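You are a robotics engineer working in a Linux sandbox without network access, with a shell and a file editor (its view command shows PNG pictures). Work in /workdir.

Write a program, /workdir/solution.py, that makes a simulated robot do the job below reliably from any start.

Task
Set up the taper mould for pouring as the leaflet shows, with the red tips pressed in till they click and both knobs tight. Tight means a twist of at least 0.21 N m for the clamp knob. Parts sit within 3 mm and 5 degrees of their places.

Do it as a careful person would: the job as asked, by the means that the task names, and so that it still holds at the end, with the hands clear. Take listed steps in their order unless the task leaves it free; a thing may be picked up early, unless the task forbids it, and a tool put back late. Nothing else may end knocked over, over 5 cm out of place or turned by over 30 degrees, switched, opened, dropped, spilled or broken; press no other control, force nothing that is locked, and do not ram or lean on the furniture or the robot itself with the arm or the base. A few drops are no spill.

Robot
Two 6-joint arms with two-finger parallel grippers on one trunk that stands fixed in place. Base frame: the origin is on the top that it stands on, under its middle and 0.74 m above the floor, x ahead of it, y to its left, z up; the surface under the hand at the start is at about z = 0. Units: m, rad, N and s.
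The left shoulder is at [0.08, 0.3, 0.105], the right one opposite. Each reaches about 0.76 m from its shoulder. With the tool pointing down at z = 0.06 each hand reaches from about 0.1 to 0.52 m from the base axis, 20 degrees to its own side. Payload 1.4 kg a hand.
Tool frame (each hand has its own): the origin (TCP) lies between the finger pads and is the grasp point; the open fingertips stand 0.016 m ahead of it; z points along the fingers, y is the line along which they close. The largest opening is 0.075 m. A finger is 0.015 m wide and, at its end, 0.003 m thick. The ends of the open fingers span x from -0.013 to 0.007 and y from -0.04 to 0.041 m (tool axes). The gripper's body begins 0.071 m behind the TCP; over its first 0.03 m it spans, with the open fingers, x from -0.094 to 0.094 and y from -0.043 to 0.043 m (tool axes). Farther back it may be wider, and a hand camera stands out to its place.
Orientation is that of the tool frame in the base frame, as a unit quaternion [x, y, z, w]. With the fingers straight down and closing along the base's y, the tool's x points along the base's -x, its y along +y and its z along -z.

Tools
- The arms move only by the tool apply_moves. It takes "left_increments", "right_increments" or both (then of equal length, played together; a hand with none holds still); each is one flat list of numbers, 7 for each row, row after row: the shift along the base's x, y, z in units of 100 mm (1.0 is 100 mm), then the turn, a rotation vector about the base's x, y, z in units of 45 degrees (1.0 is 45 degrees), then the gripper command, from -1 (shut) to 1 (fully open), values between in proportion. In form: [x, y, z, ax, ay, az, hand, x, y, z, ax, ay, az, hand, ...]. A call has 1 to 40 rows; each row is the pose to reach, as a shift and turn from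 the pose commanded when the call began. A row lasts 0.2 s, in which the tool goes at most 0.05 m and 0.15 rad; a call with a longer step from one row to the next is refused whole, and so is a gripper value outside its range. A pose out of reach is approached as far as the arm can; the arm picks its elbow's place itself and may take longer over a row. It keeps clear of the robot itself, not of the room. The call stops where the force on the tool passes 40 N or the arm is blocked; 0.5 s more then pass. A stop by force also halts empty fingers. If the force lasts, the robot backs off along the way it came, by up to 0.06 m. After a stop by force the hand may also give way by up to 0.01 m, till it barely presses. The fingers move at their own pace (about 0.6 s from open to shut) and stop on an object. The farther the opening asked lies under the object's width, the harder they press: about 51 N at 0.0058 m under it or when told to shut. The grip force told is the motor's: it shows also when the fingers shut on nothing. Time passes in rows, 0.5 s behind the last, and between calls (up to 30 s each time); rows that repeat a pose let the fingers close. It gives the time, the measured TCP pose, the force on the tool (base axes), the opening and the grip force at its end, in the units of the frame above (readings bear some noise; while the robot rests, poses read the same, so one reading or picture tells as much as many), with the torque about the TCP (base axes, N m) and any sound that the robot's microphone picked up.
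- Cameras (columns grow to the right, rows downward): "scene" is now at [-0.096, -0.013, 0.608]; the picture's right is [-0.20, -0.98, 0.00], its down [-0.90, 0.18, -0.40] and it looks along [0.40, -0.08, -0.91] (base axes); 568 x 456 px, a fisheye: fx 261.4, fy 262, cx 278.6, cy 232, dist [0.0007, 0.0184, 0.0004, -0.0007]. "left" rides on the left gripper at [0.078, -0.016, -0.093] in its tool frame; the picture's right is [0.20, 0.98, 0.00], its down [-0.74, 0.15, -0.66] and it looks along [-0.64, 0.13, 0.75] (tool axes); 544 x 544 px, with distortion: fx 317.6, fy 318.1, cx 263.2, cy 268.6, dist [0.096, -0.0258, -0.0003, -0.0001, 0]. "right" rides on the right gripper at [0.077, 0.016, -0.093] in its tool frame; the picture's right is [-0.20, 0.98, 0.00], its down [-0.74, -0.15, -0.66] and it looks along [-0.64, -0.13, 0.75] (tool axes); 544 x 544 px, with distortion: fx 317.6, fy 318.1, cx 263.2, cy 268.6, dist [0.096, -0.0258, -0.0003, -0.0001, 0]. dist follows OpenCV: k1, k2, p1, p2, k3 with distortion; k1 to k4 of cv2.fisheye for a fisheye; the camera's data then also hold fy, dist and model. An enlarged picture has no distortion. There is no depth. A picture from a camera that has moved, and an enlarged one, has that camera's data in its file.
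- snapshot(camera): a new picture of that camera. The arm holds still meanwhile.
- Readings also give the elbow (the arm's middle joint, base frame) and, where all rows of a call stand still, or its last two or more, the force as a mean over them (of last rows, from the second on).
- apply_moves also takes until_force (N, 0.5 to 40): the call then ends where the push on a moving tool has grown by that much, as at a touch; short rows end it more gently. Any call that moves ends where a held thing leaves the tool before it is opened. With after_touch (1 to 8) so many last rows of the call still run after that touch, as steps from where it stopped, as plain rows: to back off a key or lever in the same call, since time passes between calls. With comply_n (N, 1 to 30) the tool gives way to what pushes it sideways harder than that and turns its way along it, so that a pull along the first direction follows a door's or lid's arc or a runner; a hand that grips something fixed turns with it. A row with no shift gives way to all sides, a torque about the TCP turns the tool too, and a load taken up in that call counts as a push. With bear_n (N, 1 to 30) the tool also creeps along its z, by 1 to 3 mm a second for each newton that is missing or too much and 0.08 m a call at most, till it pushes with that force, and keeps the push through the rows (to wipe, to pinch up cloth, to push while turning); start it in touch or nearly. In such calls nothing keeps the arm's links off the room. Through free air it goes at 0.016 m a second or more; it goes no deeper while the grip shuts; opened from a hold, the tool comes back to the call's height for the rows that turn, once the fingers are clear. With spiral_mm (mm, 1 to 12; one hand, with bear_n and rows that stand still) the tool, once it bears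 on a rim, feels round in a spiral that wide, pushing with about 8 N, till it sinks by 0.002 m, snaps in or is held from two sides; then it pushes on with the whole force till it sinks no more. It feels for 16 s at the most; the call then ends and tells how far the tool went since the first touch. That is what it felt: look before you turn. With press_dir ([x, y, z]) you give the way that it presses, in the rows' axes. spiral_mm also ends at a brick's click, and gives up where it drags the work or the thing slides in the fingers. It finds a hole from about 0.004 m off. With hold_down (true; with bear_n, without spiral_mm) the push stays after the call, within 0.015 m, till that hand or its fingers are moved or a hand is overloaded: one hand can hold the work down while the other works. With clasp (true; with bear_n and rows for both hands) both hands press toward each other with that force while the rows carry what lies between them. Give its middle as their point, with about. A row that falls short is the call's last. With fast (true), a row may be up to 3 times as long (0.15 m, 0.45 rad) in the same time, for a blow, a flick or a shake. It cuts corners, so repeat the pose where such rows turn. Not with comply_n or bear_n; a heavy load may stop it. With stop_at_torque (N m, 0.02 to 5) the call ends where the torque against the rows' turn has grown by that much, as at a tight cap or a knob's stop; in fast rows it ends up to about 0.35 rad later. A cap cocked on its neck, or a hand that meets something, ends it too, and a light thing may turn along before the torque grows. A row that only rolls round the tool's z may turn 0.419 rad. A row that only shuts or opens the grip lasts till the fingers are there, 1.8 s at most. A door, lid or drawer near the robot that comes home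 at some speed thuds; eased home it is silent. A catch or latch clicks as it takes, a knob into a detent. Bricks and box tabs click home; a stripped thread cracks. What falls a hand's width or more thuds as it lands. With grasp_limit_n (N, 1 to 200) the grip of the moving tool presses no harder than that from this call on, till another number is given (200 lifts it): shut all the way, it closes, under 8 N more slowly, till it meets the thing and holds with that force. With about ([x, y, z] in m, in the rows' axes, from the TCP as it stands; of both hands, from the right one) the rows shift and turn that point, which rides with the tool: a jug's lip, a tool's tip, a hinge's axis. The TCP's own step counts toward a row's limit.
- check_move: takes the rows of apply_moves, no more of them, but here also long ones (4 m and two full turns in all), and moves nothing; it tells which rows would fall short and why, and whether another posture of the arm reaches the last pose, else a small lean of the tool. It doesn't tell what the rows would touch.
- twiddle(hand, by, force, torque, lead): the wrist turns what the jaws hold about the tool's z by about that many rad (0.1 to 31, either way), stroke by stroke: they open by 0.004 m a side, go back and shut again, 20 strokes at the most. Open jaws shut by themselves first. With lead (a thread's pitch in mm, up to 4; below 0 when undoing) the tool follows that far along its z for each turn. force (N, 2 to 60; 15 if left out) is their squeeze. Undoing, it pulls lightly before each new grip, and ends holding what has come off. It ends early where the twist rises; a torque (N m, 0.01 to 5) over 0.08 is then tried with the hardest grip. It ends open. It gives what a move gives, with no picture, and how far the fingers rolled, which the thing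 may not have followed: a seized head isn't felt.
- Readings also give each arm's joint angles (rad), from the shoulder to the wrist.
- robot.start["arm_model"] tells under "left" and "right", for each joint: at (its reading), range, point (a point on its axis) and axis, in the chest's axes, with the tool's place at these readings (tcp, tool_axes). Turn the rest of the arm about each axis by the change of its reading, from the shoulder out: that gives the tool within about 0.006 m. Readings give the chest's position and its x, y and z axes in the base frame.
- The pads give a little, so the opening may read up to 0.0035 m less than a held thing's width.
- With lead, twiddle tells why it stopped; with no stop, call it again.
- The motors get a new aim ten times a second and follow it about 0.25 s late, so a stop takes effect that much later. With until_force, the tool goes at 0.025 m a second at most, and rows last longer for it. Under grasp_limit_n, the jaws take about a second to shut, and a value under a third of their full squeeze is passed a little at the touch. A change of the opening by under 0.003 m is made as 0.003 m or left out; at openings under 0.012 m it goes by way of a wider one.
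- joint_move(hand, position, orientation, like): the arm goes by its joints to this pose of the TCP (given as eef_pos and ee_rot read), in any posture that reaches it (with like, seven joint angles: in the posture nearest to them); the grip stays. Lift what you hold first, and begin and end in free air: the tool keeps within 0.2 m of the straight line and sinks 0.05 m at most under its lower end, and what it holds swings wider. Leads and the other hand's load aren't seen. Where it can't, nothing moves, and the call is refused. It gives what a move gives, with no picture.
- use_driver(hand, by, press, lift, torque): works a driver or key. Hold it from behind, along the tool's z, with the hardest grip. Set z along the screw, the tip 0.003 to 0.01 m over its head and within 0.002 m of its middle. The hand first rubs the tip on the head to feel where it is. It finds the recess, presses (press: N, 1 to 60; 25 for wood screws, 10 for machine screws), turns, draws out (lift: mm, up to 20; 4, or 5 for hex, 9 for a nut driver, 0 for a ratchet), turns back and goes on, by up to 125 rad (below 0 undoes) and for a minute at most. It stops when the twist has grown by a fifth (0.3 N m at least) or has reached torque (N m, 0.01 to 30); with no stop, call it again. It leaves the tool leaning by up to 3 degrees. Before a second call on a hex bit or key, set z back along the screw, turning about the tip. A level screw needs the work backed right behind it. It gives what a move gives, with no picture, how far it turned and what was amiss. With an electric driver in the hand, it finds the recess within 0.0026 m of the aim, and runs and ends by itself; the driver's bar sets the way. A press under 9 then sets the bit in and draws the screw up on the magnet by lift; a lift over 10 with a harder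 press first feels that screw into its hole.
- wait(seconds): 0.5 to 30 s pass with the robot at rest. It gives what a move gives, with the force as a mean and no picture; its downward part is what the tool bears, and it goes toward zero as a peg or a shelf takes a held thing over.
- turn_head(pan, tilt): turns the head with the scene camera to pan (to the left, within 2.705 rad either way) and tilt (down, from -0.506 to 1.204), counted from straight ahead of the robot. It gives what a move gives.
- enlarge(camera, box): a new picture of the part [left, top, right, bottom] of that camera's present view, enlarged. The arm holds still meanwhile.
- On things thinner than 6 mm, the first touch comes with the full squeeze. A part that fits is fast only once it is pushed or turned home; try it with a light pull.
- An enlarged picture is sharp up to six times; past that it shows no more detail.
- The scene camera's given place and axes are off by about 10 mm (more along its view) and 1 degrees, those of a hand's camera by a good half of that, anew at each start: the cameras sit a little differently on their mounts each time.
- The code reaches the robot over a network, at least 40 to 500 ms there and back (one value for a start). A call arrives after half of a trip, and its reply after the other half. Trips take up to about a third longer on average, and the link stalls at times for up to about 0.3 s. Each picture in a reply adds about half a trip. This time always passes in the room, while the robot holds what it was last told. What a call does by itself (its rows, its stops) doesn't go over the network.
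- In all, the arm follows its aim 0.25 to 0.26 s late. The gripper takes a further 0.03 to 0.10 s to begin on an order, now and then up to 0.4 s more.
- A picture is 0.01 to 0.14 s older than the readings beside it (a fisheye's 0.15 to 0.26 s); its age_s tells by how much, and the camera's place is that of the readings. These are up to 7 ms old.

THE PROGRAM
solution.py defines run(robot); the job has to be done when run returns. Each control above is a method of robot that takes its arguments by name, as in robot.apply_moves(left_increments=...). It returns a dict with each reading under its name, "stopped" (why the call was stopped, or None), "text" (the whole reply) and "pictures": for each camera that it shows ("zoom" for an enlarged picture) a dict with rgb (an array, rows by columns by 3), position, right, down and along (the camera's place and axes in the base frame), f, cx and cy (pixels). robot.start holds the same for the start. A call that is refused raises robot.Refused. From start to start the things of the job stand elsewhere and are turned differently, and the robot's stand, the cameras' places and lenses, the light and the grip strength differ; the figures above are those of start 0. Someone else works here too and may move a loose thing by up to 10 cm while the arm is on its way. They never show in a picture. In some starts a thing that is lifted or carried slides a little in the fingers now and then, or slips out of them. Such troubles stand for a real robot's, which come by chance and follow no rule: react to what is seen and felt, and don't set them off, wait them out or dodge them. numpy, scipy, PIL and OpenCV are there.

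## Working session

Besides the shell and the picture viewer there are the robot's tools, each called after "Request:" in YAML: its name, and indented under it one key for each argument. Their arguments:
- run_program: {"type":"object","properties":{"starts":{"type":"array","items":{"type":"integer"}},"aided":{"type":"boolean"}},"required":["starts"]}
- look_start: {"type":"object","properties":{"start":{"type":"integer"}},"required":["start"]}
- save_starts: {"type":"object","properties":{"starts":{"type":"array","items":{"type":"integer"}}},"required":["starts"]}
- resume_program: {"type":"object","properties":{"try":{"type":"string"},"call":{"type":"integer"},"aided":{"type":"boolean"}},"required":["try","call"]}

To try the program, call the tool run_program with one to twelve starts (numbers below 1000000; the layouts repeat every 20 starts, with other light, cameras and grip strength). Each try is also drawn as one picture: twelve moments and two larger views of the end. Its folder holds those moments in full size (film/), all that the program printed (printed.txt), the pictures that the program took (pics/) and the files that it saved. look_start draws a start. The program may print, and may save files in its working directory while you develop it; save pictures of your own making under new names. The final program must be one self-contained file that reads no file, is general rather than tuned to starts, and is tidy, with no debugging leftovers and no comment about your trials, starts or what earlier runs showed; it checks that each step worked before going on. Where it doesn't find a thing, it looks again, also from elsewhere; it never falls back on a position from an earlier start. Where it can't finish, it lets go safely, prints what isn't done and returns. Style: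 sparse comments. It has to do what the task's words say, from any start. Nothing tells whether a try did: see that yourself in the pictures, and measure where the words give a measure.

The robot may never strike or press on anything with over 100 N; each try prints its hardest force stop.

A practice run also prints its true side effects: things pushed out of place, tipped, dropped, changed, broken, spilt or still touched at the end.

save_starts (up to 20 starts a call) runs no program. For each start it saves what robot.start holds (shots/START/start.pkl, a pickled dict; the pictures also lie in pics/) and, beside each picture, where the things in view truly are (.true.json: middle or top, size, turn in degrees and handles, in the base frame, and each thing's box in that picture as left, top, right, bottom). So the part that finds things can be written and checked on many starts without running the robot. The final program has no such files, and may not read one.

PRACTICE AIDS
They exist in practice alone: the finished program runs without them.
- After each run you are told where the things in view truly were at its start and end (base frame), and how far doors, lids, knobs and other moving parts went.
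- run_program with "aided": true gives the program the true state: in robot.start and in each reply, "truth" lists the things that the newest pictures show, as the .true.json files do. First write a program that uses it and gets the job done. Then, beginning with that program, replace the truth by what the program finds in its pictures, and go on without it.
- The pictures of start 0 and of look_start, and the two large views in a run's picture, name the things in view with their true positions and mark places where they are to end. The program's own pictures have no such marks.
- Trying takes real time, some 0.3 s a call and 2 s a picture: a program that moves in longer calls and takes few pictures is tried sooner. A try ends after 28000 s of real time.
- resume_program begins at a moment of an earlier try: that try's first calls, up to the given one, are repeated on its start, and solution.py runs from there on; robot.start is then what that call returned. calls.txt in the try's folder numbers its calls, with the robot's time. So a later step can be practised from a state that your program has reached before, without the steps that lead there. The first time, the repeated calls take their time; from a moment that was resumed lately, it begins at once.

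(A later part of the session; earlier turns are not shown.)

```bash
cd /workdir; cat src/1_geo* src/2_parts* src/4_arm*
```

```text
"""Sets up the taper mould: tips, brace, tubes, trough, knobs, bridge and pins, in the leaflet's order.

Edge models of the parts are fitted to the pictures. One Kalman filter holds the poses of the parts
together with the errors of the arms and cameras, so every look also calibrates the robot.
"""
import itertools
import math

import cv2
import numpy as np
from scipy import linalg, ndimage
from scipy.spatial.transform import Rotation

# ---------------------------------------------------------------- geometry

MM, DEG = 0.001, math.pi / 180
UP = np.array([0.0, 0.0, 1.0])


def length(v):
    return np.linalg.norm(v, axis=-1)


def unit(v):
    return np.asarray(v, float) / np.maximum(length(v), 1e-12)[..., None]


def wrap(a, period=2 * math.pi):
    return (a + period / 2) % period - period / 2


def ramp(x, low, high):
    return np.clip((x - low) / (high - low), 0, 1)


def rot(v):
    return cv2.Rodrigues(np.asarray(v, float))[0]


def rotvec(R):
    return Rotation.from_matrix(R).as_rotvec()


def spin(axis, a):
    """Turns by the angles a about a coordinate axis."""
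    R, i, j = np.zeros(np.shape(a) + (3, 3)), (axis + 1) % 3, (axis + 2) % 3
    R[..., axis, axis] = 1
    R[..., i, i] = R[..., j, j] = np.cos(a)
    R[..., j, i] = np.sin(a)
    R[..., i, j] = -R[..., j, i]
    return R


def pose(p=(0, 0, 0), R=np.eye(3)):
    T = np.zeros(np.shape(p)[:-1] + (4, 4))
    T[..., :3, :3], T[..., :3, 3], T[..., 3, 3] = R, p, 1
    return T


def flat(x, y, z=0.0, yaw=0.0):
    return pose((x, y, z), spin(2, yaw))


def inv(T):
    return pose(-T[:3, :3].T @ T[:3, 3], T[:3, :3].T)


def at(T, p):
    return np.asarray(p, float) @ T[:3, :3].T + T[:3, 3]


def step(x):
    return pose(x[:3], rot(x[3:6]))


def unstep(T):
    return np.r_[T[:3, 3], rotvec(T[:3, :3])]


def adjoint(T):
    R = T[:3, :3]
    return np.block([[R, np.cross(T[:3, 3], R.T).T], [0 * R, R]])


def shifted(T, d):
    return pose(T[:3, 3] + d, T[:3, :3])


def turned(T, v, about):
    R = rot(v)
    return pose(about + R @ (T[:3, 3] - about), R @ T[:3, :3])


def backed(T, d):
    return shifted(T, -d * T[:3, 2])


def apart(A, B):
    """Distance and angle between two poses."""
    return length(A[:3, 3] - B[:3, 3]), length(rotvec(A[:3, :3] @ B[:3, :3].T))


def yaw_of(T):
    return math.atan2(T[1, 0], T[0, 0])


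def tilt_of(T):
    return math.acos(np.clip(T[2, 2], -1, 1))


def aim(p, heading, lean):
    """Tool pose at p with level jaws; the fingers lean from straight down toward heading."""
    return pose(p, spin(2, heading) @ spin(1, math.pi - lean))


# ---------------------------------------------------------------- kinematics

SIDE = {"left": -1.0, "right": 1.0}
UPPER, FORE, CRANK, WRIST = 0.264, 0.25225, 0.2402, 0.074
TOOL = np.array([0.044, 0.0, 0.1663])
LOW = np.array([-2.583, -1.535, 0.035, -1.535, 0.035, -2.059])
HIGH = np.array([3.019, 2.059, 3.054, 1.535, 3.106, 2.059])
PARK = np.array([0.0, -0.7, 1.6, 0.3, 1.57, 0.0])
WIDEST = 0.075


def root(hand):
    return np.array([0.06, -0.3 * SIDE[hand], 0.105])


def chain(hand, q):
    """Tool pose, a point on each joint's axis and that axis, for one or many postures."""
    s, q = SIDE[hand], np.moveaxis(q, -1, 0)
    swing, pitch = spin(2, s * q[0]), q[1] + q[2] + q[3]
    out, across, up = swing[..., 0], swing[..., 1], swing[..., 2]
    points = [root(hand) + 0 * out, root(hand) + 0.02 * out]
    for link, a in ((UPPER, q[1]), (FORE, q[1] + q[2] - CRANK), (WRIST, pitch)):
        points.append(points[-1] + link * (np.sin(a)[..., None] * out + np.cos(a)[..., None] * up))
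    wrist = swing @ spin(1, pitch)
    R = wrist @ spin(0, s * (q[4] - math.pi / 2)) @ spin(2, s * q[5])
    axes = [s * up, across, across, across, s * wrist[..., 0], s * R[..., 2]]
    return pose(points[4] + R @ TOOL, R), np.stack(points + points[-1:], -2), np.stack(axes, -2)


def fk(hand, q):
    return chain(hand, q)[0]


def ik(hand, T, margin=0.0):
    """Joint angles for a tool pose, or None where it is out of reach."""
    s = SIDE[hand]
    w = T[:3, 3] - T[:3, :3] @ TOOL - root(hand)
    swing = math.atan2(w[1], w[0])
    M = spin(2, -swing) @ T[:3, :3]
    pitch = math.atan2(M[0, 2], M[2, 2]) % (2 * math.pi)
    u = math.hypot(w[0], w[1]) - 0.02 - WRIST * math.sin(pitch)
    v = w[2] - WRIST * math.cos(pitch)
    c = (u * u + v * v - UPPER ** 2 - FORE ** 2) / (2 * UPPER * FORE)
    if abs(c) > 1 or abs(M[1, 2]) > 1:
        return None
    bend = math.acos(c)
    rise = math.atan2(u, v) - math.atan2(FORE * math.sin(bend), UPPER + FORE * c)
    q = np.array([s * swing, rise, bend + CRANK, wrap(pitch - rise - bend - CRANK),
                  math.pi / 2 - s * math.asin(M[1, 2]), s * math.atan2(M[1, 0], M[1, 1])])
    return q if (q > LOW + margin).all() and (q < HIGH - margin).all() and bend > 5 * margin else None


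def torques(hand, q, force, point):
    """What a force at a point of the tool does to each joint."""
    T, points, axes = chain(hand, q)
    return np.cross(axes, at(T, point) - points) @ force


def own_weight(hand, q):
    T, points, axes = chain(hand, q)
    centres = np.array([points[1:3].mean(0), points[2:4].mean(0), points[4], at(T, (-0.04, 0, -0.09))])
    borne = np.array([[14, 10, 8, 7]] * 2 + [[0, 10, 8, 7], [0, 0, 8, 7]] + [[0, 0, 0, 7]] * 2)
    return -(np.cross(axes[:, None], centres - points[:, None])[..., 2] * borne).sum(1)


def hand_balls():
    """Balls that fill the hand: x, y, z, radius, margin wanted (mm), and the side of a finger's ball."""
    balls = [(x, y, -70, 24, 5, 0) for x in (-78, -44, -12) for y in (-22, 22)]
    balls += [(-44, 0, z, 32, 6, 0) for z in (-110, -145, -175)] + [(x, 0, -109, 9, 5, 0) for x in (5, 30, 55)]
    for z in (14.5, 10, 4, -3, -11, -20, -30, -42, -58):
        r = np.interp(z, (-58, -40, -20, 0, 16), (11, 12.5, 9, 4, 1.5))
        back, front = np.interp(z, (-46, -32, -17, 0, 14), (-88, -60, -33, -20, -8)), 8 - 0.08 * z
        balls += [(x, side * r, z, r, 0.5 + 0.06 * (16 - z), side)
                  for x in np.linspace(back + r, front - r, 3 if z > -25 else 4) for side in (-1, 1)]
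    return np.array(balls) * [MM, MM, MM, MM, MM, 1]


HAND = hand_balls()
# Balls that fill the links: the link, how far along it and across it (mm), and the radius.
LINKS = np.array([(1, 40, 0, 44), (1, 90, 0, 34), (1, 135, 0, 32), (1, 180, 0, 33), (1, 225, 0, 40), (2, 0, 0, 50),
                  (2, 20, 35, 50), (2, 65, 45, 50), (2, 115, 34, 36), (2, 160, 22, 33), (2, 205, 11, 35),
                  (3, 0, 0, 44), (3, 40, 0, 40)])
RADII = np.r_[HAND[:, 3], 19 * MM, 36 * MM, LINKS[:, 3] * MM]
FINGERS = np.flatnonzero(HAND[:, 5])
MARGINS = np.r_[HAND[:, 4], 5 * MM, 6 * MM, np.full(len(LINKS), 10 * MM)]


def arm_balls(hand, q, gap):
    """Centres of the balls of hand, camera, wrist motor and links."""
    T, points, axes = chain(hand, q)
    local = np.vstack([HAND[:, :3] + HAND[:, 5:] * [0, gap / 2, 0], (0.085, 0.016 * SIDE[hand], -0.103)])
    motor = points[..., 4:5, :] - 0.05 * SIDE[hand] * axes[..., 4:5, :]
    along = unit(np.diff(points, axis=-2))[..., LINKS[:, 0], :]
    links = points[..., LINKS[:, 0], :] + MM * (LINKS[:, 1:2] * along + LINKS[:, 2:3] * np.cross(along, axes[..., 1:2, :]))
    return np.concatenate([local @ np.swapaxes(T[..., :3, :3], -1, -2) + T[..., None, :3, 3], motor, links], -2)


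# ---------------------------------------------------------------- the parts

# What marks the inner side of an edge, as weights on the relative change of red, green and blue.
CUES = np.array([(0, 0, 0), (0.58, 0.58, 0.58), (-0.58, -0.58, -0.58), (1, -0.8, -0.2), (-1, 0.2, 0.8),
                 (0.4, 0.6, -1)], np.float32)
ANY, LIGHT, DARK, RED, BLUE, GOLD = range(6)
FAR, NEAR = 1, -1
EDGE = np.dtype([("point", float, 3), ("along", float, 3), ("inward", float, 3), ("cue", int), ("weight", float),
                 ("side", int)])


def edge_points(points, along, inward, cue, weight, side=0):
    edges = np.zeros(len(points), EDGE)
    for name, value in zip(EDGE.names, (points * MM, along, inward, cue, weight, side)):
        edges[name] = value
    return edges


class Shape:
    """Edges and solids in a part's own frame, given in millimetres; z is up from its foot."""

    def __init__(self):
        self.edges, self.rods, self.solids = np.zeros(0, EDGE), [], []

    def add(self, *columns):
        self.edges = np.concatenate([self.edges, edge_points(*columns)])
        return self

    def line(self, a, b, inward, cue, weight=1.0, side=0):
        a, b = np.array(a, float), np.array(b, float)
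        n = round(1.8 * math.sqrt(length(b - a)))
        return self.add(a + (b - a) * ((np.arange(n) + 0.5) / n)[:, None], unit(b - a), inward, cue, weight, side)

    def frame(self, x, y, z, cue, weight=1.0, side=0):
        for s in (-1, 1):
            self.line((-x, s * y, z), (x, s * y, z), (0, -s, 0), cue, weight, side)
            self.line((s * x, -y, z), (s * x, y, z), (-s, 0, 0), cue, weight, side)
        return self

    def ring(self, x, z, r, cue, weight=1.0, side=0, lobes=0.0):
        n = 56 if lobes else 8 + round(1.6 * r)
        a = (np.arange(n) + 0.5) * 2 * math.pi / n
        out = np.stack([np.cos(a), np.sin(a), 0 * a], 1)
        P = (r + lobes * np.cos(8 * a))[:, None] * out + [x, 0, z]
        return self.add(P, unit(np.roll(P, -1, 0) - np.roll(P, 1, 0)), -out, cue, weight, side)

    def rod(self, x, z0, z1, r, cue, weight=1.0):
        """The two sides of an upright cylinder."""
        self.rods.append((x, np.linspace(z0, z1, 4 + round((z1 - z0) / 6))[1:-1], r, cue, weight))
        return self

    def box(self, x0, x1, y0, y1, z0, z1):
        low, high = np.array([x0, y0, z0]) * MM, np.array([x1, y1, z1]) * MM
        self.solids.append(((low + high) / 2, (high - low) / 2, False))
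        return self

    def drum(self, x, z0, z1, r, y=0.0):
        self.solids.append((np.array([x, y, (z0 + z1) / 2]) * MM, np.array([r, r, (z1 - z0) / 2]) * MM, True))
        return self

    def outline(self, eye):
        """The edges that face the eye."""
        facing = ((eye - self.edges["point"]) * self.edges["inward"]).sum(1)
        found = [self.edges[self.edges["side"] * facing >= 0]]
        for (x, zs, r, cue, weight), s in itertools.product(self.rods, (-1, 1)):
            d = eye[:2] / MM - [x, 0]
            a = math.atan2(d[1], d[0]) + s * math.acos(r / max(length(d), r))
            out = np.array([math.cos(a), math.sin(a), 0])
            found.append(edge_points(r * out + [x, 0, 0] + zs[:, None] * UP, UP, -out, cue, weight))
        return np.concatenate(found)

    def hides(self, P, eye, grow):
        """Which points have a solid, grown by that much, between them and the eye."""
        D = np.where(np.abs(eye - P) < 1e-9, 1e-9, eye - P)
        hidden = np.zeros(len(P), bool)
        for centre, half, drum in self.solids:
            a, b = (centre - half - grow - P) / D, (centre + half + grow - P) / D
            enter, leave = np.maximum(np.minimum(a, b).max(1), 0), np.minimum(np.maximum(a, b).min(1), 1)
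            if drum:
                o, d = (P - centre)[:, :2], D[:, :2]
                nearest = np.clip(-(o * d).sum(1) / (d * d).sum(1), enter, leave)
                leave = np.where(length(o + nearest[:, None] * d) < half[0] + grow, leave, -1)
            hidden |= enter < leave
        return hidden

    def distance(self, P):
        nearest = np.ones(len(P))
        for centre, half, drum in self.solids:
            d = np.abs(P - centre) - half
            if drum:
                d = np.stack([length((P - centre)[:, :2]) - half[0], d[:, 2]], 1)
            nearest = np.minimum(nearest, length(np.maximum(d, 0)) + np.minimum(d.max(1), 0))
        return nearest

    def bounds(self):
        return (np.min([centre - half for centre, half, _ in self.solids], 0),
                np.max([centre + half for centre, half, _ in self.solids], 0))

    def skin(self):
        """A few points on the solids' surfaces."""
        points = []
        for centre, half, drum in self.solids:
            steps = [np.linspace(-h, h, 2 + int(h / 0.012)) * (0.8 if drum and k < 2 else 1) for k, h in enumerate(half)]
            points += [centre + p for p in itertools.product(*steps)]
        return np.array(points)


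ROW, POSTS = (-80, -40, 0, 40, 80), (-148, 148)


def base_shape():
    s = Shape().box(-170, 170, -40, 40, 0, 12).frame(170, 40, 11.6, BLUE, 1, FAR).frame(170, 40, 0.4, BLUE, 0.6, NEAR)
    for x in POSTS:
        s.drum(x, 12, 66, 7).drum(x, 66, 132.5, 4).ring(x, 66, 7, LIGHT).rod(x, 14, 66, 7, ANY, 0.3)
        s.rod(x, 70, 122, 4, ANY, 0.3).rod(x, 123, 132, 4, LIGHT).ring(x, 132.5, 3, LIGHT, 1, FAR)
    for x in ROW:
        s.ring(x, 12, 16, DARK)
    return s


def tip_shape():
    s = Shape().drum(0, 0, 24, 15.1).rod(0, 1, 23, 15.1, RED).ring(0, 24, 13.1, ANY, 0.7, NEAR)
    return s.ring(0, 23.4, 15.1, RED, 1, FAR).ring(0, 0.4, 15, RED, 0.7, NEAR)


def brace_shape():
    s = Shape().box(-165, 165, -21.7, 21.7, 0, 9).frame(165, 21.7, 8.8, ANY, 1, FAR)
    s.frame(165, 21.7, 8.8, LIGHT, 0.4, NEAR).frame(165, 21.7, 0.2, ANY, 0.4, NEAR)
    for x in POSTS:
        s.ring(x, 9, 4.6, DARK)
    for x in ROW:
        s.ring(x, 9, 12.5, DARK, 0.7)
    return s


def tube_shape():
    s = Shape().drum(0, 0, 99.2, 12).ring(0, 99.15, 12, LIGHT, 1, FAR).ring(0, 100, 9.55, DARK)
    return s.rod(0, 2, 96, 12, ANY, 0.3).ring(0, 0.8, 11.9, ANY, 0.3, NEAR)


def trough_shape():
    s = Shape().box(-165, 165, -26, 26, 6, 10).box(-96, 96, -16, 16, 0, 6)
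    for k in (-1, 1):
        s.box(-108, 108, k * 24.5 - 1.5, k * 24.5 + 1.5, 10, 28).box(k * 106.5 - 1.5, k * 106.5 + 1.5, -26, 26, 10, 27)
        s.line((k * 165, -26, 10), (k * 165, 26, 10), (-k, 0, 0), LIGHT).ring(k * 148, 10, 4.3, DARK)
        s.line((-108, k * 26, 27.8), (108, k * 26, 27.8), (0, -k, 0), LIGHT)
        s.line((-105, k * 23, 28), (105, k * 23, 28), (0, k, 0), LIGHT, 0.3)
        for y in (-26, 26):
            s.line((k * 110, y, 9.8), (k * 165, y, 9.8), (0, -y / 26, 0), LIGHT)
            s.line((k * 108, y, 11), (k * 108, y, 27), (-k, 0, 0), ANY, 0.4)
    for x in ROW:
        s.ring(x, 10, 9, DARK)
    return s


def knob_shape():
    s = Shape().drum(0, 12, 25, 15.2).drum(0, 0, 12, 9).rod(0, 13, 24, 16.2, DARK, 0.4)
    return s.ring(0, 24.8, 15.3, DARK, 1, FAR, 0.85).ring(0, 12, 15.8, DARK, 0.6, NEAR, 0.85)


def bridge_shape():
    s = Shape().box(-114, 114, -8, 8, 0, 12).frame(114, 8, 12, GOLD, 1, FAR).frame(114, 8, 12, LIGHT, 1, NEAR)
    for x in ROW:
        s.ring(x, 12, 4.05, ANY, 0.7)
    return s


def pin_shape():
    s = Shape().drum(0, 134.6, 154, 7).drum(0, 0, 134.6, 1.4).rod(0, 135, 153, 7, LIGHT).rod(0, 0, 130, 1.4, ANY, 0.3)
    return s.ring(0, 153.7, 6.8, LIGHT, 1, FAR).ring(0, 134.8, 6.9, LIGHT, 1, NEAR)


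def robot_shape():
    s = Shape().drum(0, 0, 90, 55).drum(-15, 90, 330, 42).drum(-60, 330, 700, 75)
    for y in (-300, 300):
        s.box(22, 98, y - 102, y + 102, 0, 6).drum(60, 0, 140, 46, y)
    return s


class Kind:
    """A sort of part. Lengths come in mm.

    period: the turn after which it looks the same; stand: the height of its foot where it waits;
    holds: (x, z) of the places to grip it; draw: the lift that frees it; seats: (x, z) of its foot on its
    guide; ledge: the height over its seat at which it enters; play: how far it can shift there;
    squeeze and press: the grip and the push that it takes (N).
    """

    def __init__(self, name, shape, count=1, period=math.pi, stand=0, width=0, weight=0.0, holds=(), draw=12,
                 guide=None, seats=(), ledge=0, play=0.3, squeeze=45, press=12):
        self.name, self.shape, self.count, self.period, self.weight = name, shape, count, period, weight
        self.stand, self.width, self.draw, self.ledge = stand * MM, width * MM, draw * MM, ledge * MM
        self.holds, self.seats = ([np.array([x, 0, z]) * MM for x, z in pairs] for pairs in (holds, seats))
        self.guide, self.long, self.play, self.squeeze, self.press = guide, period == math.pi, play, squeeze, press
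        self.low, self.high = shape.bounds()
        self.skin = shape.skin()


BASE = Kind("base", base_shape(), stand=2.8)
RACK = Kind("tube rack", Shape().box(-122, 122, -24, 24, 0, 10))
BLOCK = Kind("pin block", Shape().box(-116, 116, -26, 26, 0, 52))
SHADOW = Kind("finished mould", Shape().box(-165, 165, -26, 26, 0, 120))
REST = Kind("brace rest", Shape().box(-121, -109, -32, 32, 0, 12).box(109, 121, -32, 32, 0, 12).box(-109, 109, -6, 6, 0, 4))
TIP = Kind("tip", tip_shape(), 5, 0, width=31, weight=0.15, holds=[(0, 23.5)],
           guide=BASE, seats=[(x, 5.2) for x in ROW], ledge=6.8, play=0.1, squeeze=28, press=33)
BRACE = Kind("brace", brace_shape(), stand=12, width=44, weight=0.7, holds=[(x, z) for z in (8, 14) for x in range(-90, 91, 30)],
             guide=BASE, seats=[(0, 67)], ledge=66)
TUBE = Kind("tube", tube_shape(), 5, 0, stand=10, width=24, weight=0.5, holds=[(0, 86), (0, 76)], draw=45,
            guide=BRACE, seats=[(x, -47.8) for x in ROW], ledge=56.8, squeeze=60, press=33)
TROUGH = Kind("trough", trough_shape(), width=52, weight=2.5, holds=[(x, 23) for x in range(-60, 61, 20)],
              guide=BASE, seats=[(0, 113.2)], ledge=13.3)
KNOB = Kind("knob", knob_shape(), 2, math.pi / 4, width=31, weight=0.2, holds=[(0, 21)],
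            guide=BASE, seats=[(x, 129.5) for x in POSTS], ledge=3, press=5)
BRIDGE = Kind("bridge", bridge_shape(), width=16, weight=0.4, holds=[(x, 14.5) for x in range(-90, 91, 30)],
              guide=TROUGH, seats=[(0, 22)], ledge=6, play=0.6, press=8)
PIN = Kind("pin", pin_shape(), 5, 0, stand=8, width=14, weight=0.1, holds=[(0, 147)], draw=52,
           guide=BRIDGE, seats=[(x, -122.6) for x in ROW], ledge=134.6, press=6)
ORDER = (TIP, BRACE, TUBE, TROUGH, KNOB, BRIDGE, PIN)
KINDS = (BASE, RACK, BLOCK, REST, SHADOW) + ORDER
# What waits in a holder, at what pitch, and how far it may lean there (degrees).
HOLDERS = {RACK: (TUBE, 0.048, 0.5), BLOCK: (PIN, 0.045, 1.5)}


# ---------------------------------------------------------------- the arms

STIFFNESS = np.array([80, 80, 80, 10, 10, 10.0])
FRICTION = np.array([0.3, 0.45, 0.5, 0.33, 0.42, 0.4]) * DEG
FLEX = np.array([0, 0.06, 0.04, 0.4, 0.4, 0.2]) * DEG
PLAY = 0.06 * DEG
SLACK = 0.08 * DEG
PAD = np.array([-1, 0, 6]) * MM


class Trouble(Exception):
    """A step that did not work."""


def between(A, B, shift, turn=0.1):
    """Evenly spaced poses after A, up to B."""
    d, w = B[:3, 3] - A[:3, 3], rotvec(B[:3, :3] @ A[:3, :3].T)
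    n = int(max(length(d) / shift, length(w) / turn)) + 1
    return [pose(A[:3, 3] + d * k / n, rot(w * k / n) @ A[:3, :3]) for k in range(1, n + 1)]


def raised(hand, q, height):
    """The posture with the tool that much higher, leaning outward as far as its reach demands."""
    T, _, axes = chain(hand, q)
    T = shifted(T, height * UP)
    for lean in np.arange(0, 1.5, 0.05):
        higher = ik(hand, turned(T, -lean * axes[1], T[:3, 3]), 0.04)
        if higher is not None:
            return higher
    return q


class Arm:
    """One arm. Postures are true joint angles; its orders allow for offsets, friction and load."""

    def __init__(self, robot, belief, hand):
        self.robot, self.belief, self.hand = robot, belief, hand
        self.errors = np.stack([np.zeros(6), FLEX, np.zeros(6)])
        self.slots = belief.add(self, np.r_[1.1, 1.1, 1.1, 1.1, 1.3, 2, 0, 0.05, 0.08, 0.3, 0.4, 0.1, [0.08] * 6] * DEG)
        self.lag = np.stack([np.zeros(6), FRICTION], 1)
        self.lag_doubt = np.tile(np.diag([0.2 * DEG, 0.12 * DEG]) ** 2, (6, 1, 1))
        self.way, self.q, self.opening = np.zeros(6), None, WIDEST
        self.held, self.thrust, self.calibrated = None, 0.0, False
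        self.read(robot.start)
        self.sent = self.tcp
        self.camera = Camera(belief, hand, robot.start["pictures"][hand], self)

    def read(self, reply):
        self.reply, self.gap = reply, reply[self.hand + "_finger_gap"]
        self.tcp = pose(reply[self.hand + "_eef_pos"], Rotation.from_quat(reply[self.hand + "_ee_rot"]).as_matrix())
        q = np.array(reply[self.hand + "_joint angles"])[[0, 1, 3, 4, 5, 6]]
        finer = ik(self.hand, self.tcp)
        if finer is not None and np.abs(finer - q).max() < DEG:
            q = (q + 2 * finer) / 3
        keep = 1.0 if self.q is None else math.exp(-np.abs(q - self.q).max() / 0.6)
        self.errors[2] *= keep
        self.belief.fade(self.slots[12:], keep, np.eye(6) * ((1 - keep ** 2) * SLACK ** 2 + (0.03 * DEG) ** 2))
        self.q, self.weight = q, own_weight(self.hand, q) + self.burden(q)

    def nudge(self, dx):
        self.errors = self.errors + dx.reshape(3, 6)

    def error(self, weight):
        return self.errors[0] + self.errors[1] * weight + self.errors[2] - PLAY * self.way

    def posture(self):
        return self.q + self.error(self.weight)

    def world(self):
        return fk(self.hand, self.posture())

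    def motion(self):
        _, points, axes = chain(self.hand, self.posture())
        twists, J = np.c_[np.cross(points, axes), axes].T, np.zeros((6, len(self.belief.P)))
        J[:, self.slots] = np.hstack([twists, twists * self.weight, twists])
        return J

    def balls(self):
        return arm_balls(self.hand, self.posture(), self.gap)

    def burden(self, q):
        """Joint torques from the held part's weight and from what it is pressed on."""
        weight, point = (self.held.kind.weight, self.held.T[:3, 3]) if self.held else (0, PAD)
        return torques(self.hand, q, (self.thrust - weight) * UP, point)

    def holds(self):
        return self.held is not None and self.gap > self.held.kind.width - 8 * MM

    def play(self, A):
        """Doubt about the held part, given in the tool's axes at the pads."""
        return adjoint(inv(self.held.T) @ pose(PAD)) @ A

    def twist(self):
        return self.reply[self.hand + "_moment"][2]

    def send(self, poses, **options):
        """Plays the poses as rows; tells whether they all ran."""
        poses = [T for A, B in zip([self.sent] + poses, poses) for T in between(A, B, 0.049, 0.147)]
        for k in range(0, len(poses), 40):
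            rows = [np.r_[10 * (T[:3, 3] - self.sent[:3, 3]), rotvec(T[:3, :3] @ self.sent[:3, :3].T) * 4 / math.pi,
                          2 * self.opening / WIDEST - 1] for T in poses[k:k + 40]]
            self.read(self.robot.apply_moves(**{self.hand + "_increments": np.ravel(rows).tolist()}, **options))
            self.sent = poses[k:k + 40][-1]
            if self.reply["stopped"]:
                note("STOPPED", self.hand, self.reply["stopped"])  # dev
                self.sent, self.way = self.tcp, np.zeros(6)
                return False
        return True

    def follow(self, postures, thrust=None, **options):
        """Goes through the postures, a row for each. In contact it presses down with thrust; else it learns its lag."""
        orders, before, last = [], self.q, self.posture()
        for q in postures:
            self.thrust += np.clip((thrust or 0) - self.thrust, -8, 8)
            self.way, burden = np.clip(self.way + (q - last) / (0.12 * DEG), -1, 1), self.burden(q)
            orders.append(q - self.error(own_weight(self.hand, q) + burden) - burden / STIFFNESS + self.lag[:, 0]
                          + self.way * self.lag[:, 1])
            last = q
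        if not self.send(list(fk(self.hand, np.array(orders))), **options):
            return False
        if thrust is None:
            self.learn_lag(orders[-1] - self.q + burden / STIFFNESS, np.abs(self.q - before))
        return True

    def learn_lag(self, lag, moved):
        far = min(moved.max() / 0.5, 1)
        self.lag[:, 0] *= 1 - 0.4 * far
        self.lag_doubt += np.diag([(0.03 + 0.12 * far) * DEG, 0.01 * DEG]) ** 2
        for j in np.flatnonzero((moved > 0.2 * DEG) & (np.abs(self.way) > 0.9)):
            h, P = np.array([1, self.way[j]]), self.lag_doubt[j]
            gain = P @ h / (h @ P @ h + (0.15 * DEG) ** 2)
            self.lag[j] += gain * np.clip(lag[j] - h @ self.lag[j], -DEG, DEG)
            self.lag_doubt[j] -= np.outer(gain, h @ P)

    def reach(self, T):
        q = ik(self.hand, T)
        if q is None:
            raise Trouble("a pose is out of reach")
        return q

    def line(self, *goals, pace=0.012, thrust=None):
        """Straight moves of the tool through the poses."""
        poses = [T for A, B in zip((self.world(),) + goals, goals) for T in between(A, B, pace)]
        return self.follow([self.reach(T) for T in poses + poses[-1:] * (2 if thrust else 0)], thrust)

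    def back_off(self, distance):
        """Draws the open hand straight back, as far as the arm can."""
        postures = (ik(self.hand, T, 0.01) for T in between(self.world(), backed(self.world(), distance), 0.006))
        self.follow([self.posture(), *itertools.takewhile(lambda q: q is not None, postures)])

    def open_to(self, opening):
        self.opening = min(opening, WIDEST)
        return self.send([self.sent])

    def grip(self, force):
        self.opening = 0.0
        return self.send([self.sent] * 2, grasp_limit_n=force)

    def relax(self):
        self.way = np.zeros(6)
        return self.follow([self.posture()] * (1 + int(self.thrust / 8)), 0)

    def heard(self, *sounds):
        return any(sound in line for line in self.reply["text"].splitlines() if "heard" in line for sound in sounds)
```

```bash
cd /workdir; cat src/7_job*
```

```text
# ---------------------------------------------------------------- choosing grips

LEANS = np.array([-20, -10, 0, 10, 20, 30, 38, 46, 54, 63, 75]) * DEG
BACK, HOVER = 0.035, 0.009
ROOMY, SNUG = 0.016, 0.008
LOBE = KNOB.period


def grips(kind):
    """Tool poses in a part's frame, each with what speaks against it."""
    found = []
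    for hold, lean in itertools.product(kind.holds, LEANS):
        T = aim(hold, math.pi / 8 if kind is KNOB else 0, lean)
        found.append((shifted(T, -T[:3, :3] @ PAD), lean ** 2 + 8 * kind.weight * abs(hold[0]) + 60 * abs(kind.holds[0][2] - hold[2])))
    return found


def rate_grips(room, arm, body, T, tools, lift, opening, pitch):
    """For each tool pose in the part's frame, the cost and angle of its best turn about the part's axis, in steps of pitch."""
    best, options, postures = [(math.inf, 0.0)] * len(tools), [], []
    for (k, G), turn in itertools.product(enumerate(tools), np.arange(0, 6.28, pitch)):
        tool = T @ flat(0, 0, 0, turn) @ G
        poses = [shifted(tool, lift * UP), tool, backed(tool, BACK)]
        strokes = [turned(tool, a * LOBE * UP, T[:3, 3]) for a in (-0.6, 0.6, -1.1, 1.1) if body.kind is KNOB and T[2, 3] > 0.1]
        qs = list(itertools.takewhile(lambda q: q is not None, (ik(arm.hand, P, 0.05) for P in poses + strokes[:2])))
        if len(qs) == len(poses + strokes[:2]):
            options.append((k, turn, any(ik(arm.hand, P, 0.05) is None for P in strokes[2:])))
            postures.append(qs)
    if options:
        Q = np.array(postures)
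        d = room.clearance(arm, Q.reshape(-1, 6), opening, body).reshape(*Q.shape[:2], -1).min(1)
        margin = np.minimum(Q - LOW, HIGH - Q).min(1)
        margin[:, 2] = np.minimum(margin[:, 2], (Q[..., 2].min(1) - CRANK) / 2.5)
        near = (1 - ramp(d, 0, 0.016)) ** 2
        cost = 2 * near.max(1) + 0.3 * near.sum(1) + 2 * ((1 - ramp(margin, 0.05, 0.5)) ** 2).sum(1)
        cost += 0.5 * (Q[:, 1, 4] - math.pi / 2) ** 2 + 0.1 * Q[:, 1, 5] ** 2
        cost += 3000 * np.maximum(-d.min(1), 0)
        for (k, turn, cramped), c in zip(options, np.where(d.min(1) > -2.5 * MM, cost, math.inf)):
            best[k] = min(best[k], (c + 2 * cramped, turn))
    return best


def rate_picks(room, arm, body, tools):
    return rate_grips(room, arm, body, body.world(), tools, body.kind.draw, body.kind.width + ROOMY, body.kind.period or 15 * DEG)


def rate_places(room, arm, body, goal, tools, ledge):
    pitch = math.pi if body.kind.long else 10 * DEG
    return rate_grips(room, arm, body, goal, tools, ledge + HOVER + 5 * MM, body.kind.width + SNUG, pitch)


def plan(room, body, goal, ledge):
    """The cost, the arm and the grip that suit best both where the part is and where it goes."""
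    kind, choices = body.kind, []
    tools, costs = zip(*grips(kind))
    for arm in room.arms:
        was, arm.calibrated = arm.calibrated, True
        picks, places = rate_picks(room, arm, body, tools), rate_places(room, arm, body, goal, tools, ledge)
        arm.calibrated = was
        choices += [(cost + pick[0] + 1.5 * place[0] + 0.5 * (not was), arm, flat(0, 0, 0, pick[1]) @ G)
                    for G, cost, pick, place in zip(tools, costs, picks, places)]
    return min(choices, key=lambda choice: choice[0])


# ---------------------------------------------------------------- putting a part in

CREEP = doubt(0.8, 0.3, 0.8, 0.3, 0.8, 0.3)
SLIDE = doubt(5, 1, 5, 1, 6, 1)
THREAD, SINK, TIGHT = 6.3 * MM, MM / (2 * math.pi), 0.4


class Way:
    """The straight way of the held part down to a seat on its guide, or on the table."""

    def __init__(self, arm, guide, seat, ledge, press):
        self.arm, self.body, self.guide, self.seat, self.ledge, self.press = arm, arm.held, guide, seat, ledge, press
        yaw, period = yaw_of(inv(self.goal()) @ self.body.world()), self.body.kind.period
        self.seat = seat @ flat(0, 0, 0, yaw - wrap(yaw, period) if period else yaw)

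    def goal(self):
        return self.guide.world() @ self.seat if self.guide else self.seat

    def tool(self, height, x=0.0, y=0.0, yaw=0.0):
        return self.goal() @ flat(x, y, height, yaw) @ inv(self.body.T)

    def miss(self):
        return inv(self.goal()) @ self.body.world()

    def height(self):
        return self.miss()[2, 3]

    def entered(self):
        depth = self.ledge - self.height()
        return depth > 2.5 * MM and length(at(self.miss(), depth * UP)[:2]) < 4 * MM

    def home(self, slack=2 * MM):
        return self.height() < slack and length(at(self.miss(), self.ledge * UP)[:2]) < 4 * MM

    def report(self, what):  # dev
        m, arm = unstep(self.miss()), self.arm  # dev
        note(what, (m[:3] / MM).round(1), (m[3:] / DEG).round(1), "F", arm.reply[arm.hand + "_ft_force"], "Mz", arm.twist(), "gap %.1f" % (arm.gap / MM), sounds(arm.reply), *true_of(self.body))  # dev

    def hover(self):
        top = self.ledge + HOVER
        lifted = shifted(self.arm.world(), max(top - self.height(), 0) * UP)
        self.arm.line(lifted, self.tool(top + 4 * MM), self.tool(top), pace=0.003, thrust=0)

    def lower(self):
        """Goes down, pressing as hard as the part resists, till it is home or stuck. Tells whether it clicked."""
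        arm, kind, force, stride, stalls = self.arm, self.body.kind, 0.0, HOVER + 2 * MM, 0
        for _ in range(30):
            before = self.height()
            goal = min(max(before - stride, -3 * MM), before - 3 * MM)
            ran = arm.line(self.tool(goal), pace=0.002 if before > self.ledge else 0.003, thrust=force)
            self.report("  lower %.0f" % force)  # dev
            gained, clicked = before - self.height(), kind is TIP and arm.heard("snap", "click")
            stalls += self.height() < 1.5 * MM and gained < MM and kind is not TIP
            force = max(force + max(0.7 * (self.height() - goal) / MM, 2.5 if gained < MM else -4), 0)
            stride = np.clip(1.5 * gained, 4 * MM, 0.016)
            if clicked or not ran or force > self.press or stalls > (kind is TUBE) or self.height() < -5 * MM or not arm.holds():
                break
        arm.relax()
        return clicked

    def feel(self):
        """Feels round for the hole under a light push."""
        height, turns = self.height() - 2 * MM, np.linspace(0, 6 * math.pi, 34)
        self.arm.line(*[self.tool(height, r * math.cos(a), r * math.sin(a), self.body.kind.long * 5 * r * math.sin(1.6 * a))
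                        for a, r in zip(turns, np.linspace(0.5, 2.5, 34) * MM)], self.tool(height), thrust=2.5)
        self.report("felt")  # dev


class Thread:
    """Screws a knob down its post, stroke by stroke, with the hand leaning as it holds it."""

    def __init__(self, room, way):
        self.room, self.way, self.arm, self.G = room, way, way.arm, inv(way.body.T)
        way.body.put(way.seat @ flat(0, 0, min(way.height(), 0)), spread(0.2, 3, 1, 0.3), way.guide)
        way.seat, self.arm.held = shifted(way.seat, -THREAD * UP), None

    def tool(self, yaw):
        return self.way.goal() @ flat(0, 0, max(self.way.height(), 0), yaw) @ self.G

    def yaw(self):
        return yaw_of(inv(self.way.goal()) @ self.arm.world() @ inv(self.G))

    def leeway(self, side):
        """How far the hand can swing round the post to one side."""
        for yaw in side * np.arange(0, 1.6, 0.05):
            q = ik(self.arm.hand, self.tool(yaw + 0.1 * side), 0.02)
            if q is None or self.room.clearance(self.arm, q[None], KNOB.width + ROOMY, self.way.body).min() < -3 * MM:
                break
        return yaw

    def turn(self, start, end, pace, thrust=0, **options):
        yaws = np.linspace(start, end, 2 + int(abs(end - start) / pace))[1:]
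        return self.arm.follow([self.arm.reach(self.tool(yaw)) for yaw in yaws], thrust, **options)

    def tighten(self, end):
        """Goes on in small steps till the twist is there or the stroke ends."""
        yaw = self.yaw()
        while yaw > end - 0.03:
            yaw -= (0.6 + 4 * np.clip(TIGHT - self.arm.twist(), 0, TIGHT)) * DEG
            self.arm.follow([self.arm.reach(self.tool(yaw))] * 2, 0)
            self.way.report("  tighten %.1f %.1f" % (yaw / DEG, self.yaw() / DEG))  # dev
            if self.arm.twist() >= TIGHT:
                return True
        return False

    def screw(self):
        room, arm, knob = self.room, self.arm, self.way.body
        low, high = self.leeway(-1), self.leeway(1)
        stroke = min(high - low, 2 * LOBE if high - low > 1.7 * LOBE else LOBE)
        end = np.clip(-stroke / 2, low, high - stroke)
        note("strokes", low / DEG, high / DEG, stroke / DEG)  # dev
        for count in range(int(70 / max(stroke, 0.5))):
            pace = 0.135 if self.way.height() > 2.5 * MM else 0.07
            free = self.turn(end + stroke if count else 0, end, pace, 2.5 * (count % 16 < 4), stop_at_torque=0.2)
            self.way.report("stroke %d" % count)  # dev
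            tight = not free and self.tighten(end)
            if arm.thrust or not free:
                arm.relax()
            arm.open_to(KNOB.width + 0.012)
            if tight:
                return self.turn(self.yaw(), 0, 0.135)
            knob.T = shifted(knob.T, -SINK * stroke * UP * (self.way.height() > 0))
            knob.loosen(spread(0.03, 2, 0.15, 0.05))
            self.turn(end, end + stroke, 0.135)
            if count % 4 == 0:
                room.check(arm.camera, self.way.guide)
                room.check(arm.camera, knob, spread(1, 12, 3, 2))
            arm.grip(30)
            if arm.gap < KNOB.width - 5 * MM:
                knob.known = False
                raise Trouble("the knob has come off its post")
        raise Trouble("the knob doesn't get tight")


# ---------------------------------------------------------------- the job

class Job:
    def __init__(self, robot):
        self.robot, self.room = robot, Room(robot)
        self.finder, self.origin = Finder(self.room), None

    def begin(self):
        for arm in self.room.arms:
            arm.follow(np.linspace(arm.posture(), PARK, 19)[1:])
        self.room.turn_head(0.0, 1.1)
        self.finder.search((BASE, BLOCK, RACK) + ORDER)
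        state(self.room)  # dev
        for arm in self.room.arms:
            if self.room.base.known and not arm.calibrated:
                self.attempt(self.room.calibrate, arm)

    def busy(self):
        return next((arm for arm in self.room.arms if arm.held), None)

    def pick(self, arm, body, G, draw):
        room, kind = self.room, body.kind
        room.park(room.other(arm))
        if not arm.calibrated:
            room.calibrate(arm)
        arm.opening = min(kind.width + ROOMY, WIDEST)
        room.travel(arm, arm.reach(backed(body.world() @ G, BACK)))
        view = room.look(arm.camera, [kin.corners() for kin in room.family(body.parent or body)])
        if body.parent and room.check(arm.camera, body.parent, NUDGED, view) is False and not room.check(room.scene, body.parent):
            raise Trouble(f"the {body.parent.kind.name} is not where it was")
        if not room.check(arm.camera, body, spread(4, 2, 2, 1), view):
            body.known = False
            raise Trouble(f"the {kind.name} is not where it was")
        state(room, [body])  # dev
        tool = body.world() @ G
        arm.line(backed(tool, BACK * 0.7), tool, pace=0.006)
        room.check(arm.camera, body)
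        if apart(body.world() @ G, arm.world())[0] > 1.5 * MM:
            note("again", unstep(inv(body.world() @ G) @ arm.world())[:3] / MM)  # dev
            tool = body.world() @ G
            arm.line(backed(tool, 0.012), tool, pace=0.004)
            room.check(arm.camera, body)
        note("at grip", unstep(inv(body.world() @ G) @ arm.world())[:3] / MM)  # dev
        arm.grip(kind.squeeze)
        note("shut", arm.gap / MM, arm.reply[arm.hand + "_grip_force"])  # dev
        if not kind.width - 5 * MM < arm.gap < kind.width + 4 * MM:
            raise Trouble(f"the {kind.name} is not gripped")
        self.origin = body.parent, body.T
        body.attach(arm)
        arm.held = body
        self.centre(arm)
        arm.line(shifted(arm.world(), draw * UP), pace=0.005, thrust=0)
        room.check(arm.camera, body, arm.play(SLIDE))
        note("in hand", unstep(inv(G) @ inv(body.T))[:3] / MM, unstep(inv(G) @ inv(body.T))[3:] / DEG, "gap %.1f" % (arm.gap / MM), *true_of(body))  # dev

    def centre(self, arm):
        """Takes in that the jaws have centred and squared what they hold."""
        body = arm.held

        def residual(T):
            hold = at(inv(T), PAD) * [body.kind.long, 0, 1]
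            return np.array([at(T, hold)[1], T[1, 2], T[1, 0] * body.kind.long])

        body.loosen(adjoint(pose(at(inv(body.T), PAD))) @ spread(2.7, 1 + 2 * body.kind.long, 0.7, 1))
        body.constrain(residual, [0.4 * MM, 0.5 * DEG, 0.5 * DEG])

    def sight(self, way):
        """Looks at the held part and its place, with the hand's camera and from above. Tells whether both are seen."""
        room, arm, body, guide = self.room, way.arm, way.body, way.guide
        if not arm.holds():
            raise Trouble(f"the {body.kind.name} has slipped out")
        spots = [body.corners(), at(way.goal(), np.array([body.kind.low, body.kind.high]) * 1.5)]
        place_seen = part_seen = False
        for camera, wide in ((arm.camera, True), (arm.camera, False), (room.scene, True)):
            view = room.look(camera, np.vstack(spots + [guide.corners()] * wide))
            if wide:
                place_seen |= bool(room.check(camera, room.base, spread(2, 1, 0.1, 0.1), view))
            if guide is not room.base or not wide:
                room.check(camera, guide, None, view)
            part_seen |= bool(room.check(camera, body, arm.play(SLIDE), view))
        return place_seen and part_seen

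    def carry(self, arm, guide, seat, ledge, press):
        """Brings the held part over a seat, turned as suits the arm."""
        room, body = self.room, arm.held
        if not arm.holds():
            raise Trouble(f"the {body.kind.name} has slipped out")
        way = Way(arm, guide, seat, ledge, press)
        cost, turn = rate_places(room, arm, body, way.goal(), [inv(body.T)], ledge)[0]
        if cost == math.inf:
            return None
        way.seat = way.seat @ flat(0, 0, 0, turn)
        room.travel(arm, arm.reach(way.tool(ledge + HOVER + 5 * MM)))
        return way

    def insert(self, way):
        """Gets the held part as far in as it will go. Tells whether it clicked."""
        for _ in range(4):
            if not way.entered():
                way.hover()
            if not self.sight(way) and not way.entered():
                raise Trouble(f"the {way.body.kind.name} or its place is not seen")
            way.report("hover")  # dev
            clicked = way.lower()
            if not clicked and way.height() > 2.5 * MM and way.arm.holds():
                way.feel()
                clicked = way.lower()
            way.body.loosen(way.arm.play(CREEP))
            self.sight(way)
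            way.report("down")  # dev
            if clicked or way.home():
                return clicked
        if not way.entered():
            way.hover()
            self.put_down(way.arm)
            raise Trouble(f"the {way.body.kind.name} doesn't go in")
        return False

    def release(self, way):
        arm, body = way.arm, way.body
        body.attach(way.guide)
        arm.held = None
        arm.open_to(body.kind.width + SNUG)
        arm.back_off(BACK)

    def place(self, arm, guide, seat):
        room, body, kind = self.room, arm.held, arm.held.kind
        way = Way(arm, guide, seat, kind.ledge, kind.press)
        if not way.entered():
            way = self.carry(arm, guide, seat, kind.ledge, kind.press)
        if way is None:
            self.put_down(arm)
            raise Trouble(f"the {kind.name} can't be put in as it is held")
        clicked = self.insert(way)
        if kind is KNOB:
            Thread(room, way).screw()
        self.release(way)
        body.loosen(spread(1, 1, 2))
        seen = any(room.check(camera, body, spread(2, 2, 6)) for camera in (arm.camera, room.scene))
        way.report("released")  # dev
        if not (clicked or way.home(3.5 * MM if kind is KNOB else 2.5 * MM)):
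            raise Trouble(f"the {kind.name} is not right down")
        note("SEATED", kind.name, "" if seen else "UNSEEN")  # dev
        body.put(way.seat @ flat(0, 0, 0, yaw_of(way.miss()) * (kind is KNOB)), spread(kind.play, 0.1, 0.3, 0.1), guide)
        body.seated = True

    def put_down(self, arm, spots=None):
        """Sets the held part back where it came from, or on the bare table."""
        body = arm.held
        places = [(None, T) for T in spots or self.room.free_spots(body)[:30] if body.kind is not PIN]
        for holder, T in places if spots else [self.origin] + places:
            way = self.carry(arm, holder, T, body.kind.draw - 8 * MM if holder else 0, 4)
            if way:
                way.hover()
                way.lower()
                self.release(way)
                body.put(way.seat, spread(1.5, 1.5, 0.1, 0.1), holder)
                return
        raise Trouble(f"there is no place for the {body.kind.name}")

    def prospect(self, body, goals):
        """What it would cost to bring a part to a goal with the mould at its full height."""
        room, shadow = self.room, self.room.parts[SHADOW][0]
        if ORDER.index(body.kind) > ORDER.index(TUBE):
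            shadow.put(room.base.T, spread(0, 0))
        cost = min(plan(room, body, goal, body.kind.ledge)[0] for goal in goals)
        shadow.known = False
        return cost

    def relay(self, body, goals):
        """Moves a part to a spot from which a hand can bring it to a goal."""
        room, was, options, spots = self.room, (body.T, body.parent), [], self.room.free_spots(body)
        for spot in [spots[k] for k in room.rng.permutation(len(spots))[:80]]:
            body.T, body.parent = spot, None
            onward = self.prospect(body, goals)
            body.T, body.parent = was
            if onward < math.inf:
                cost, arm, G = plan(room, body, spot, 0)
                options += [(cost + onward, arm, G, spot)] * int(cost < math.inf)
            if len(options) == 8:
                break
        if not options:
            raise Trouble(f"the {body.kind.name} is out of reach")
        cost, arm, G, spot = min(options, key=lambda option: option[0])
        note("==== RELAY", body.kind.name, arm.hand, cost, spot[:2, 3], yaw_of(spot) / DEG)  # dev
        self.pick(arm, body, G, body.kind.draw)
        self.put_down(arm, [spot])

    def make_room(self):
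        """Moves aside what the growing mould would put out of reach."""
        room = self.room
        for body in room.parts[TROUGH] + room.parts[KNOB] + room.parts[BRIDGE]:
            under = room.base.world() @ pose(TROUGH.seats[0] * (body.kind is BRIDGE))
            goals = [under @ pose(seat) for seat in body.kind.seats]
            if body.known and self.prospect(body, goals) > 20 and room.base.kind.shape.distance(at(inv(room.base.T), body.corners())).min() < 0.08:
                self.relay(body, goals)

    def pairs(self, kind):
        """Waiting parts and free seats, those on the left first; a part that is half in keeps its seat."""
        room = self.room
        guide, parts = room.parts[kind.guide][0], room.parts[kind]
        waiting = sorted((b for b in parts if b.found() and not b.seated), key=lambda b: (b.parent is not guide, -b.middle()[1]))
        seats = sorted(map(pose, kind.seats), key=lambda seat: -(guide.world() @ seat)[1, 3])
        users = [[b for b in parts if b.found() and b.parent is guide and length(b.T[:2, 3] - seat[:2, 3]) < 0.015] for seat in seats]
        return [(body, seat) for body in waiting for seat, user in zip(seats, users)
                if body in user or not user and body.parent is not guide]

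    def fit(self, kind):
        """Brings one part of a kind into place."""
        room = self.room
        self.finder.search([BASE, kind] + [holder for holder in HOLDERS if HOLDERS[holder][0] is kind])
        guide, pairs = room.parts[kind.guide][0], self.pairs(kind)
        if not pairs or not guide.found():
            raise Trouble(f"no {kind.name if guide.found() else guide.kind.name} is found")
        arm = self.busy()
        if arm:
            return self.place(arm, guide, next(seat for body, seat in pairs if body is arm.held))
        for body, seat in pairs:
            cost, arm, G = plan(room, body, guide.world() @ seat, kind.ledge)
            note("==== PLAN", kind.name, arm.hand, "cost %.1f lean %.0f" % (cost, 180 - tilt_of(G) / DEG), seat[0, 3])  # dev
            if cost < math.inf:
                self.pick(arm, body, G, kind.draw * (body.parent is not guide))
                return self.place(arm, guide, seat)
        first = pairs[0][0]
        if first.parent is guide:
            raise Trouble(f"the {kind.name} can't be gripped again")
        self.relay(first, [guide.world() @ seat for body, seat in pairs if body is first])

    def withdraw(self):
        """Takes both arms out of the way; only a part that is held stays in the hand."""
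        for arm in self.room.arms:
            if arm.held and not arm.holds():
                note("LOST", arm.held.kind.name, arm.held.middle(), [(t["centre"], t["tilt"]) for t in DEV["rec"].truth if t["name"] == NAMES[arm.held.kind.name]])  # dev
                arm.held.put(self.origin[1], spread(3, 3, 0.3, 0.5), self.origin[0])
                arm.held.known, arm.held = False, None
            if not arm.held and arm.opening == 0:
                arm.relax()
                arm.open_to(arm.gap + 0.012)
                arm.back_off(BACK)
        for arm in sorted(self.room.arms, key=lambda arm: arm.world()[2, 3]):
            self.room.park(arm)

    def attempt(self, action, *args):
        """Does a step; where it fails, clears the view and takes stock."""
        try:
            action(*args)
        except (Trouble, self.robot.Refused) as trouble:
            print("Looking again:", trouble)
            note("!!!! TROUBLE", trouble)  # dev
            self.withdraw()
            self.finder.review()
            halt(trouble)  # dev

    def assemble(self):
        for kind in ORDER:
            parts = self.room.parts[kind]
            if kind is BRACE and not parts[0].seated:
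                self.attempt(self.make_room)
            for _ in range(kind.count + 6):
                if not all(body.seated for body in parts):
                    checkpoint(self, kind)  # dev
                    self.attempt(self.fit, kind)
            if not all(body.seated for body in parts):
                raise Trouble(f"a {kind.name} could not be fitted")

    def finish(self):
        if self.busy() and self.busy().holds():
            self.put_down(self.busy())
        self.withdraw()
        self.room.check(self.room.scene, self.room.base)  # dev
        state(self.room)  # dev

    def report(self):
        left = [(sum(not body.seated for body in self.room.parts[kind]), kind.name) for kind in ORDER]
        left = ", ".join(f"{count} x {name}" for count, name in left if count)
        print(f"Not done: {left} still to be fitted." if left else "The mould is set up.")


def run(robot):
    robot = Rec(robot)  # dev
    if resume(robot):  # dev
        return  # dev
    job = Job(robot)
    for stage in (job.begin, job.assemble, job.finish):
        try:
            stage()
        except (Trouble, robot.Refused) as trouble:
            print("Stopped:", trouble)
            note("!!!! STOPPED", trouble)  # dev
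    job.report()
```

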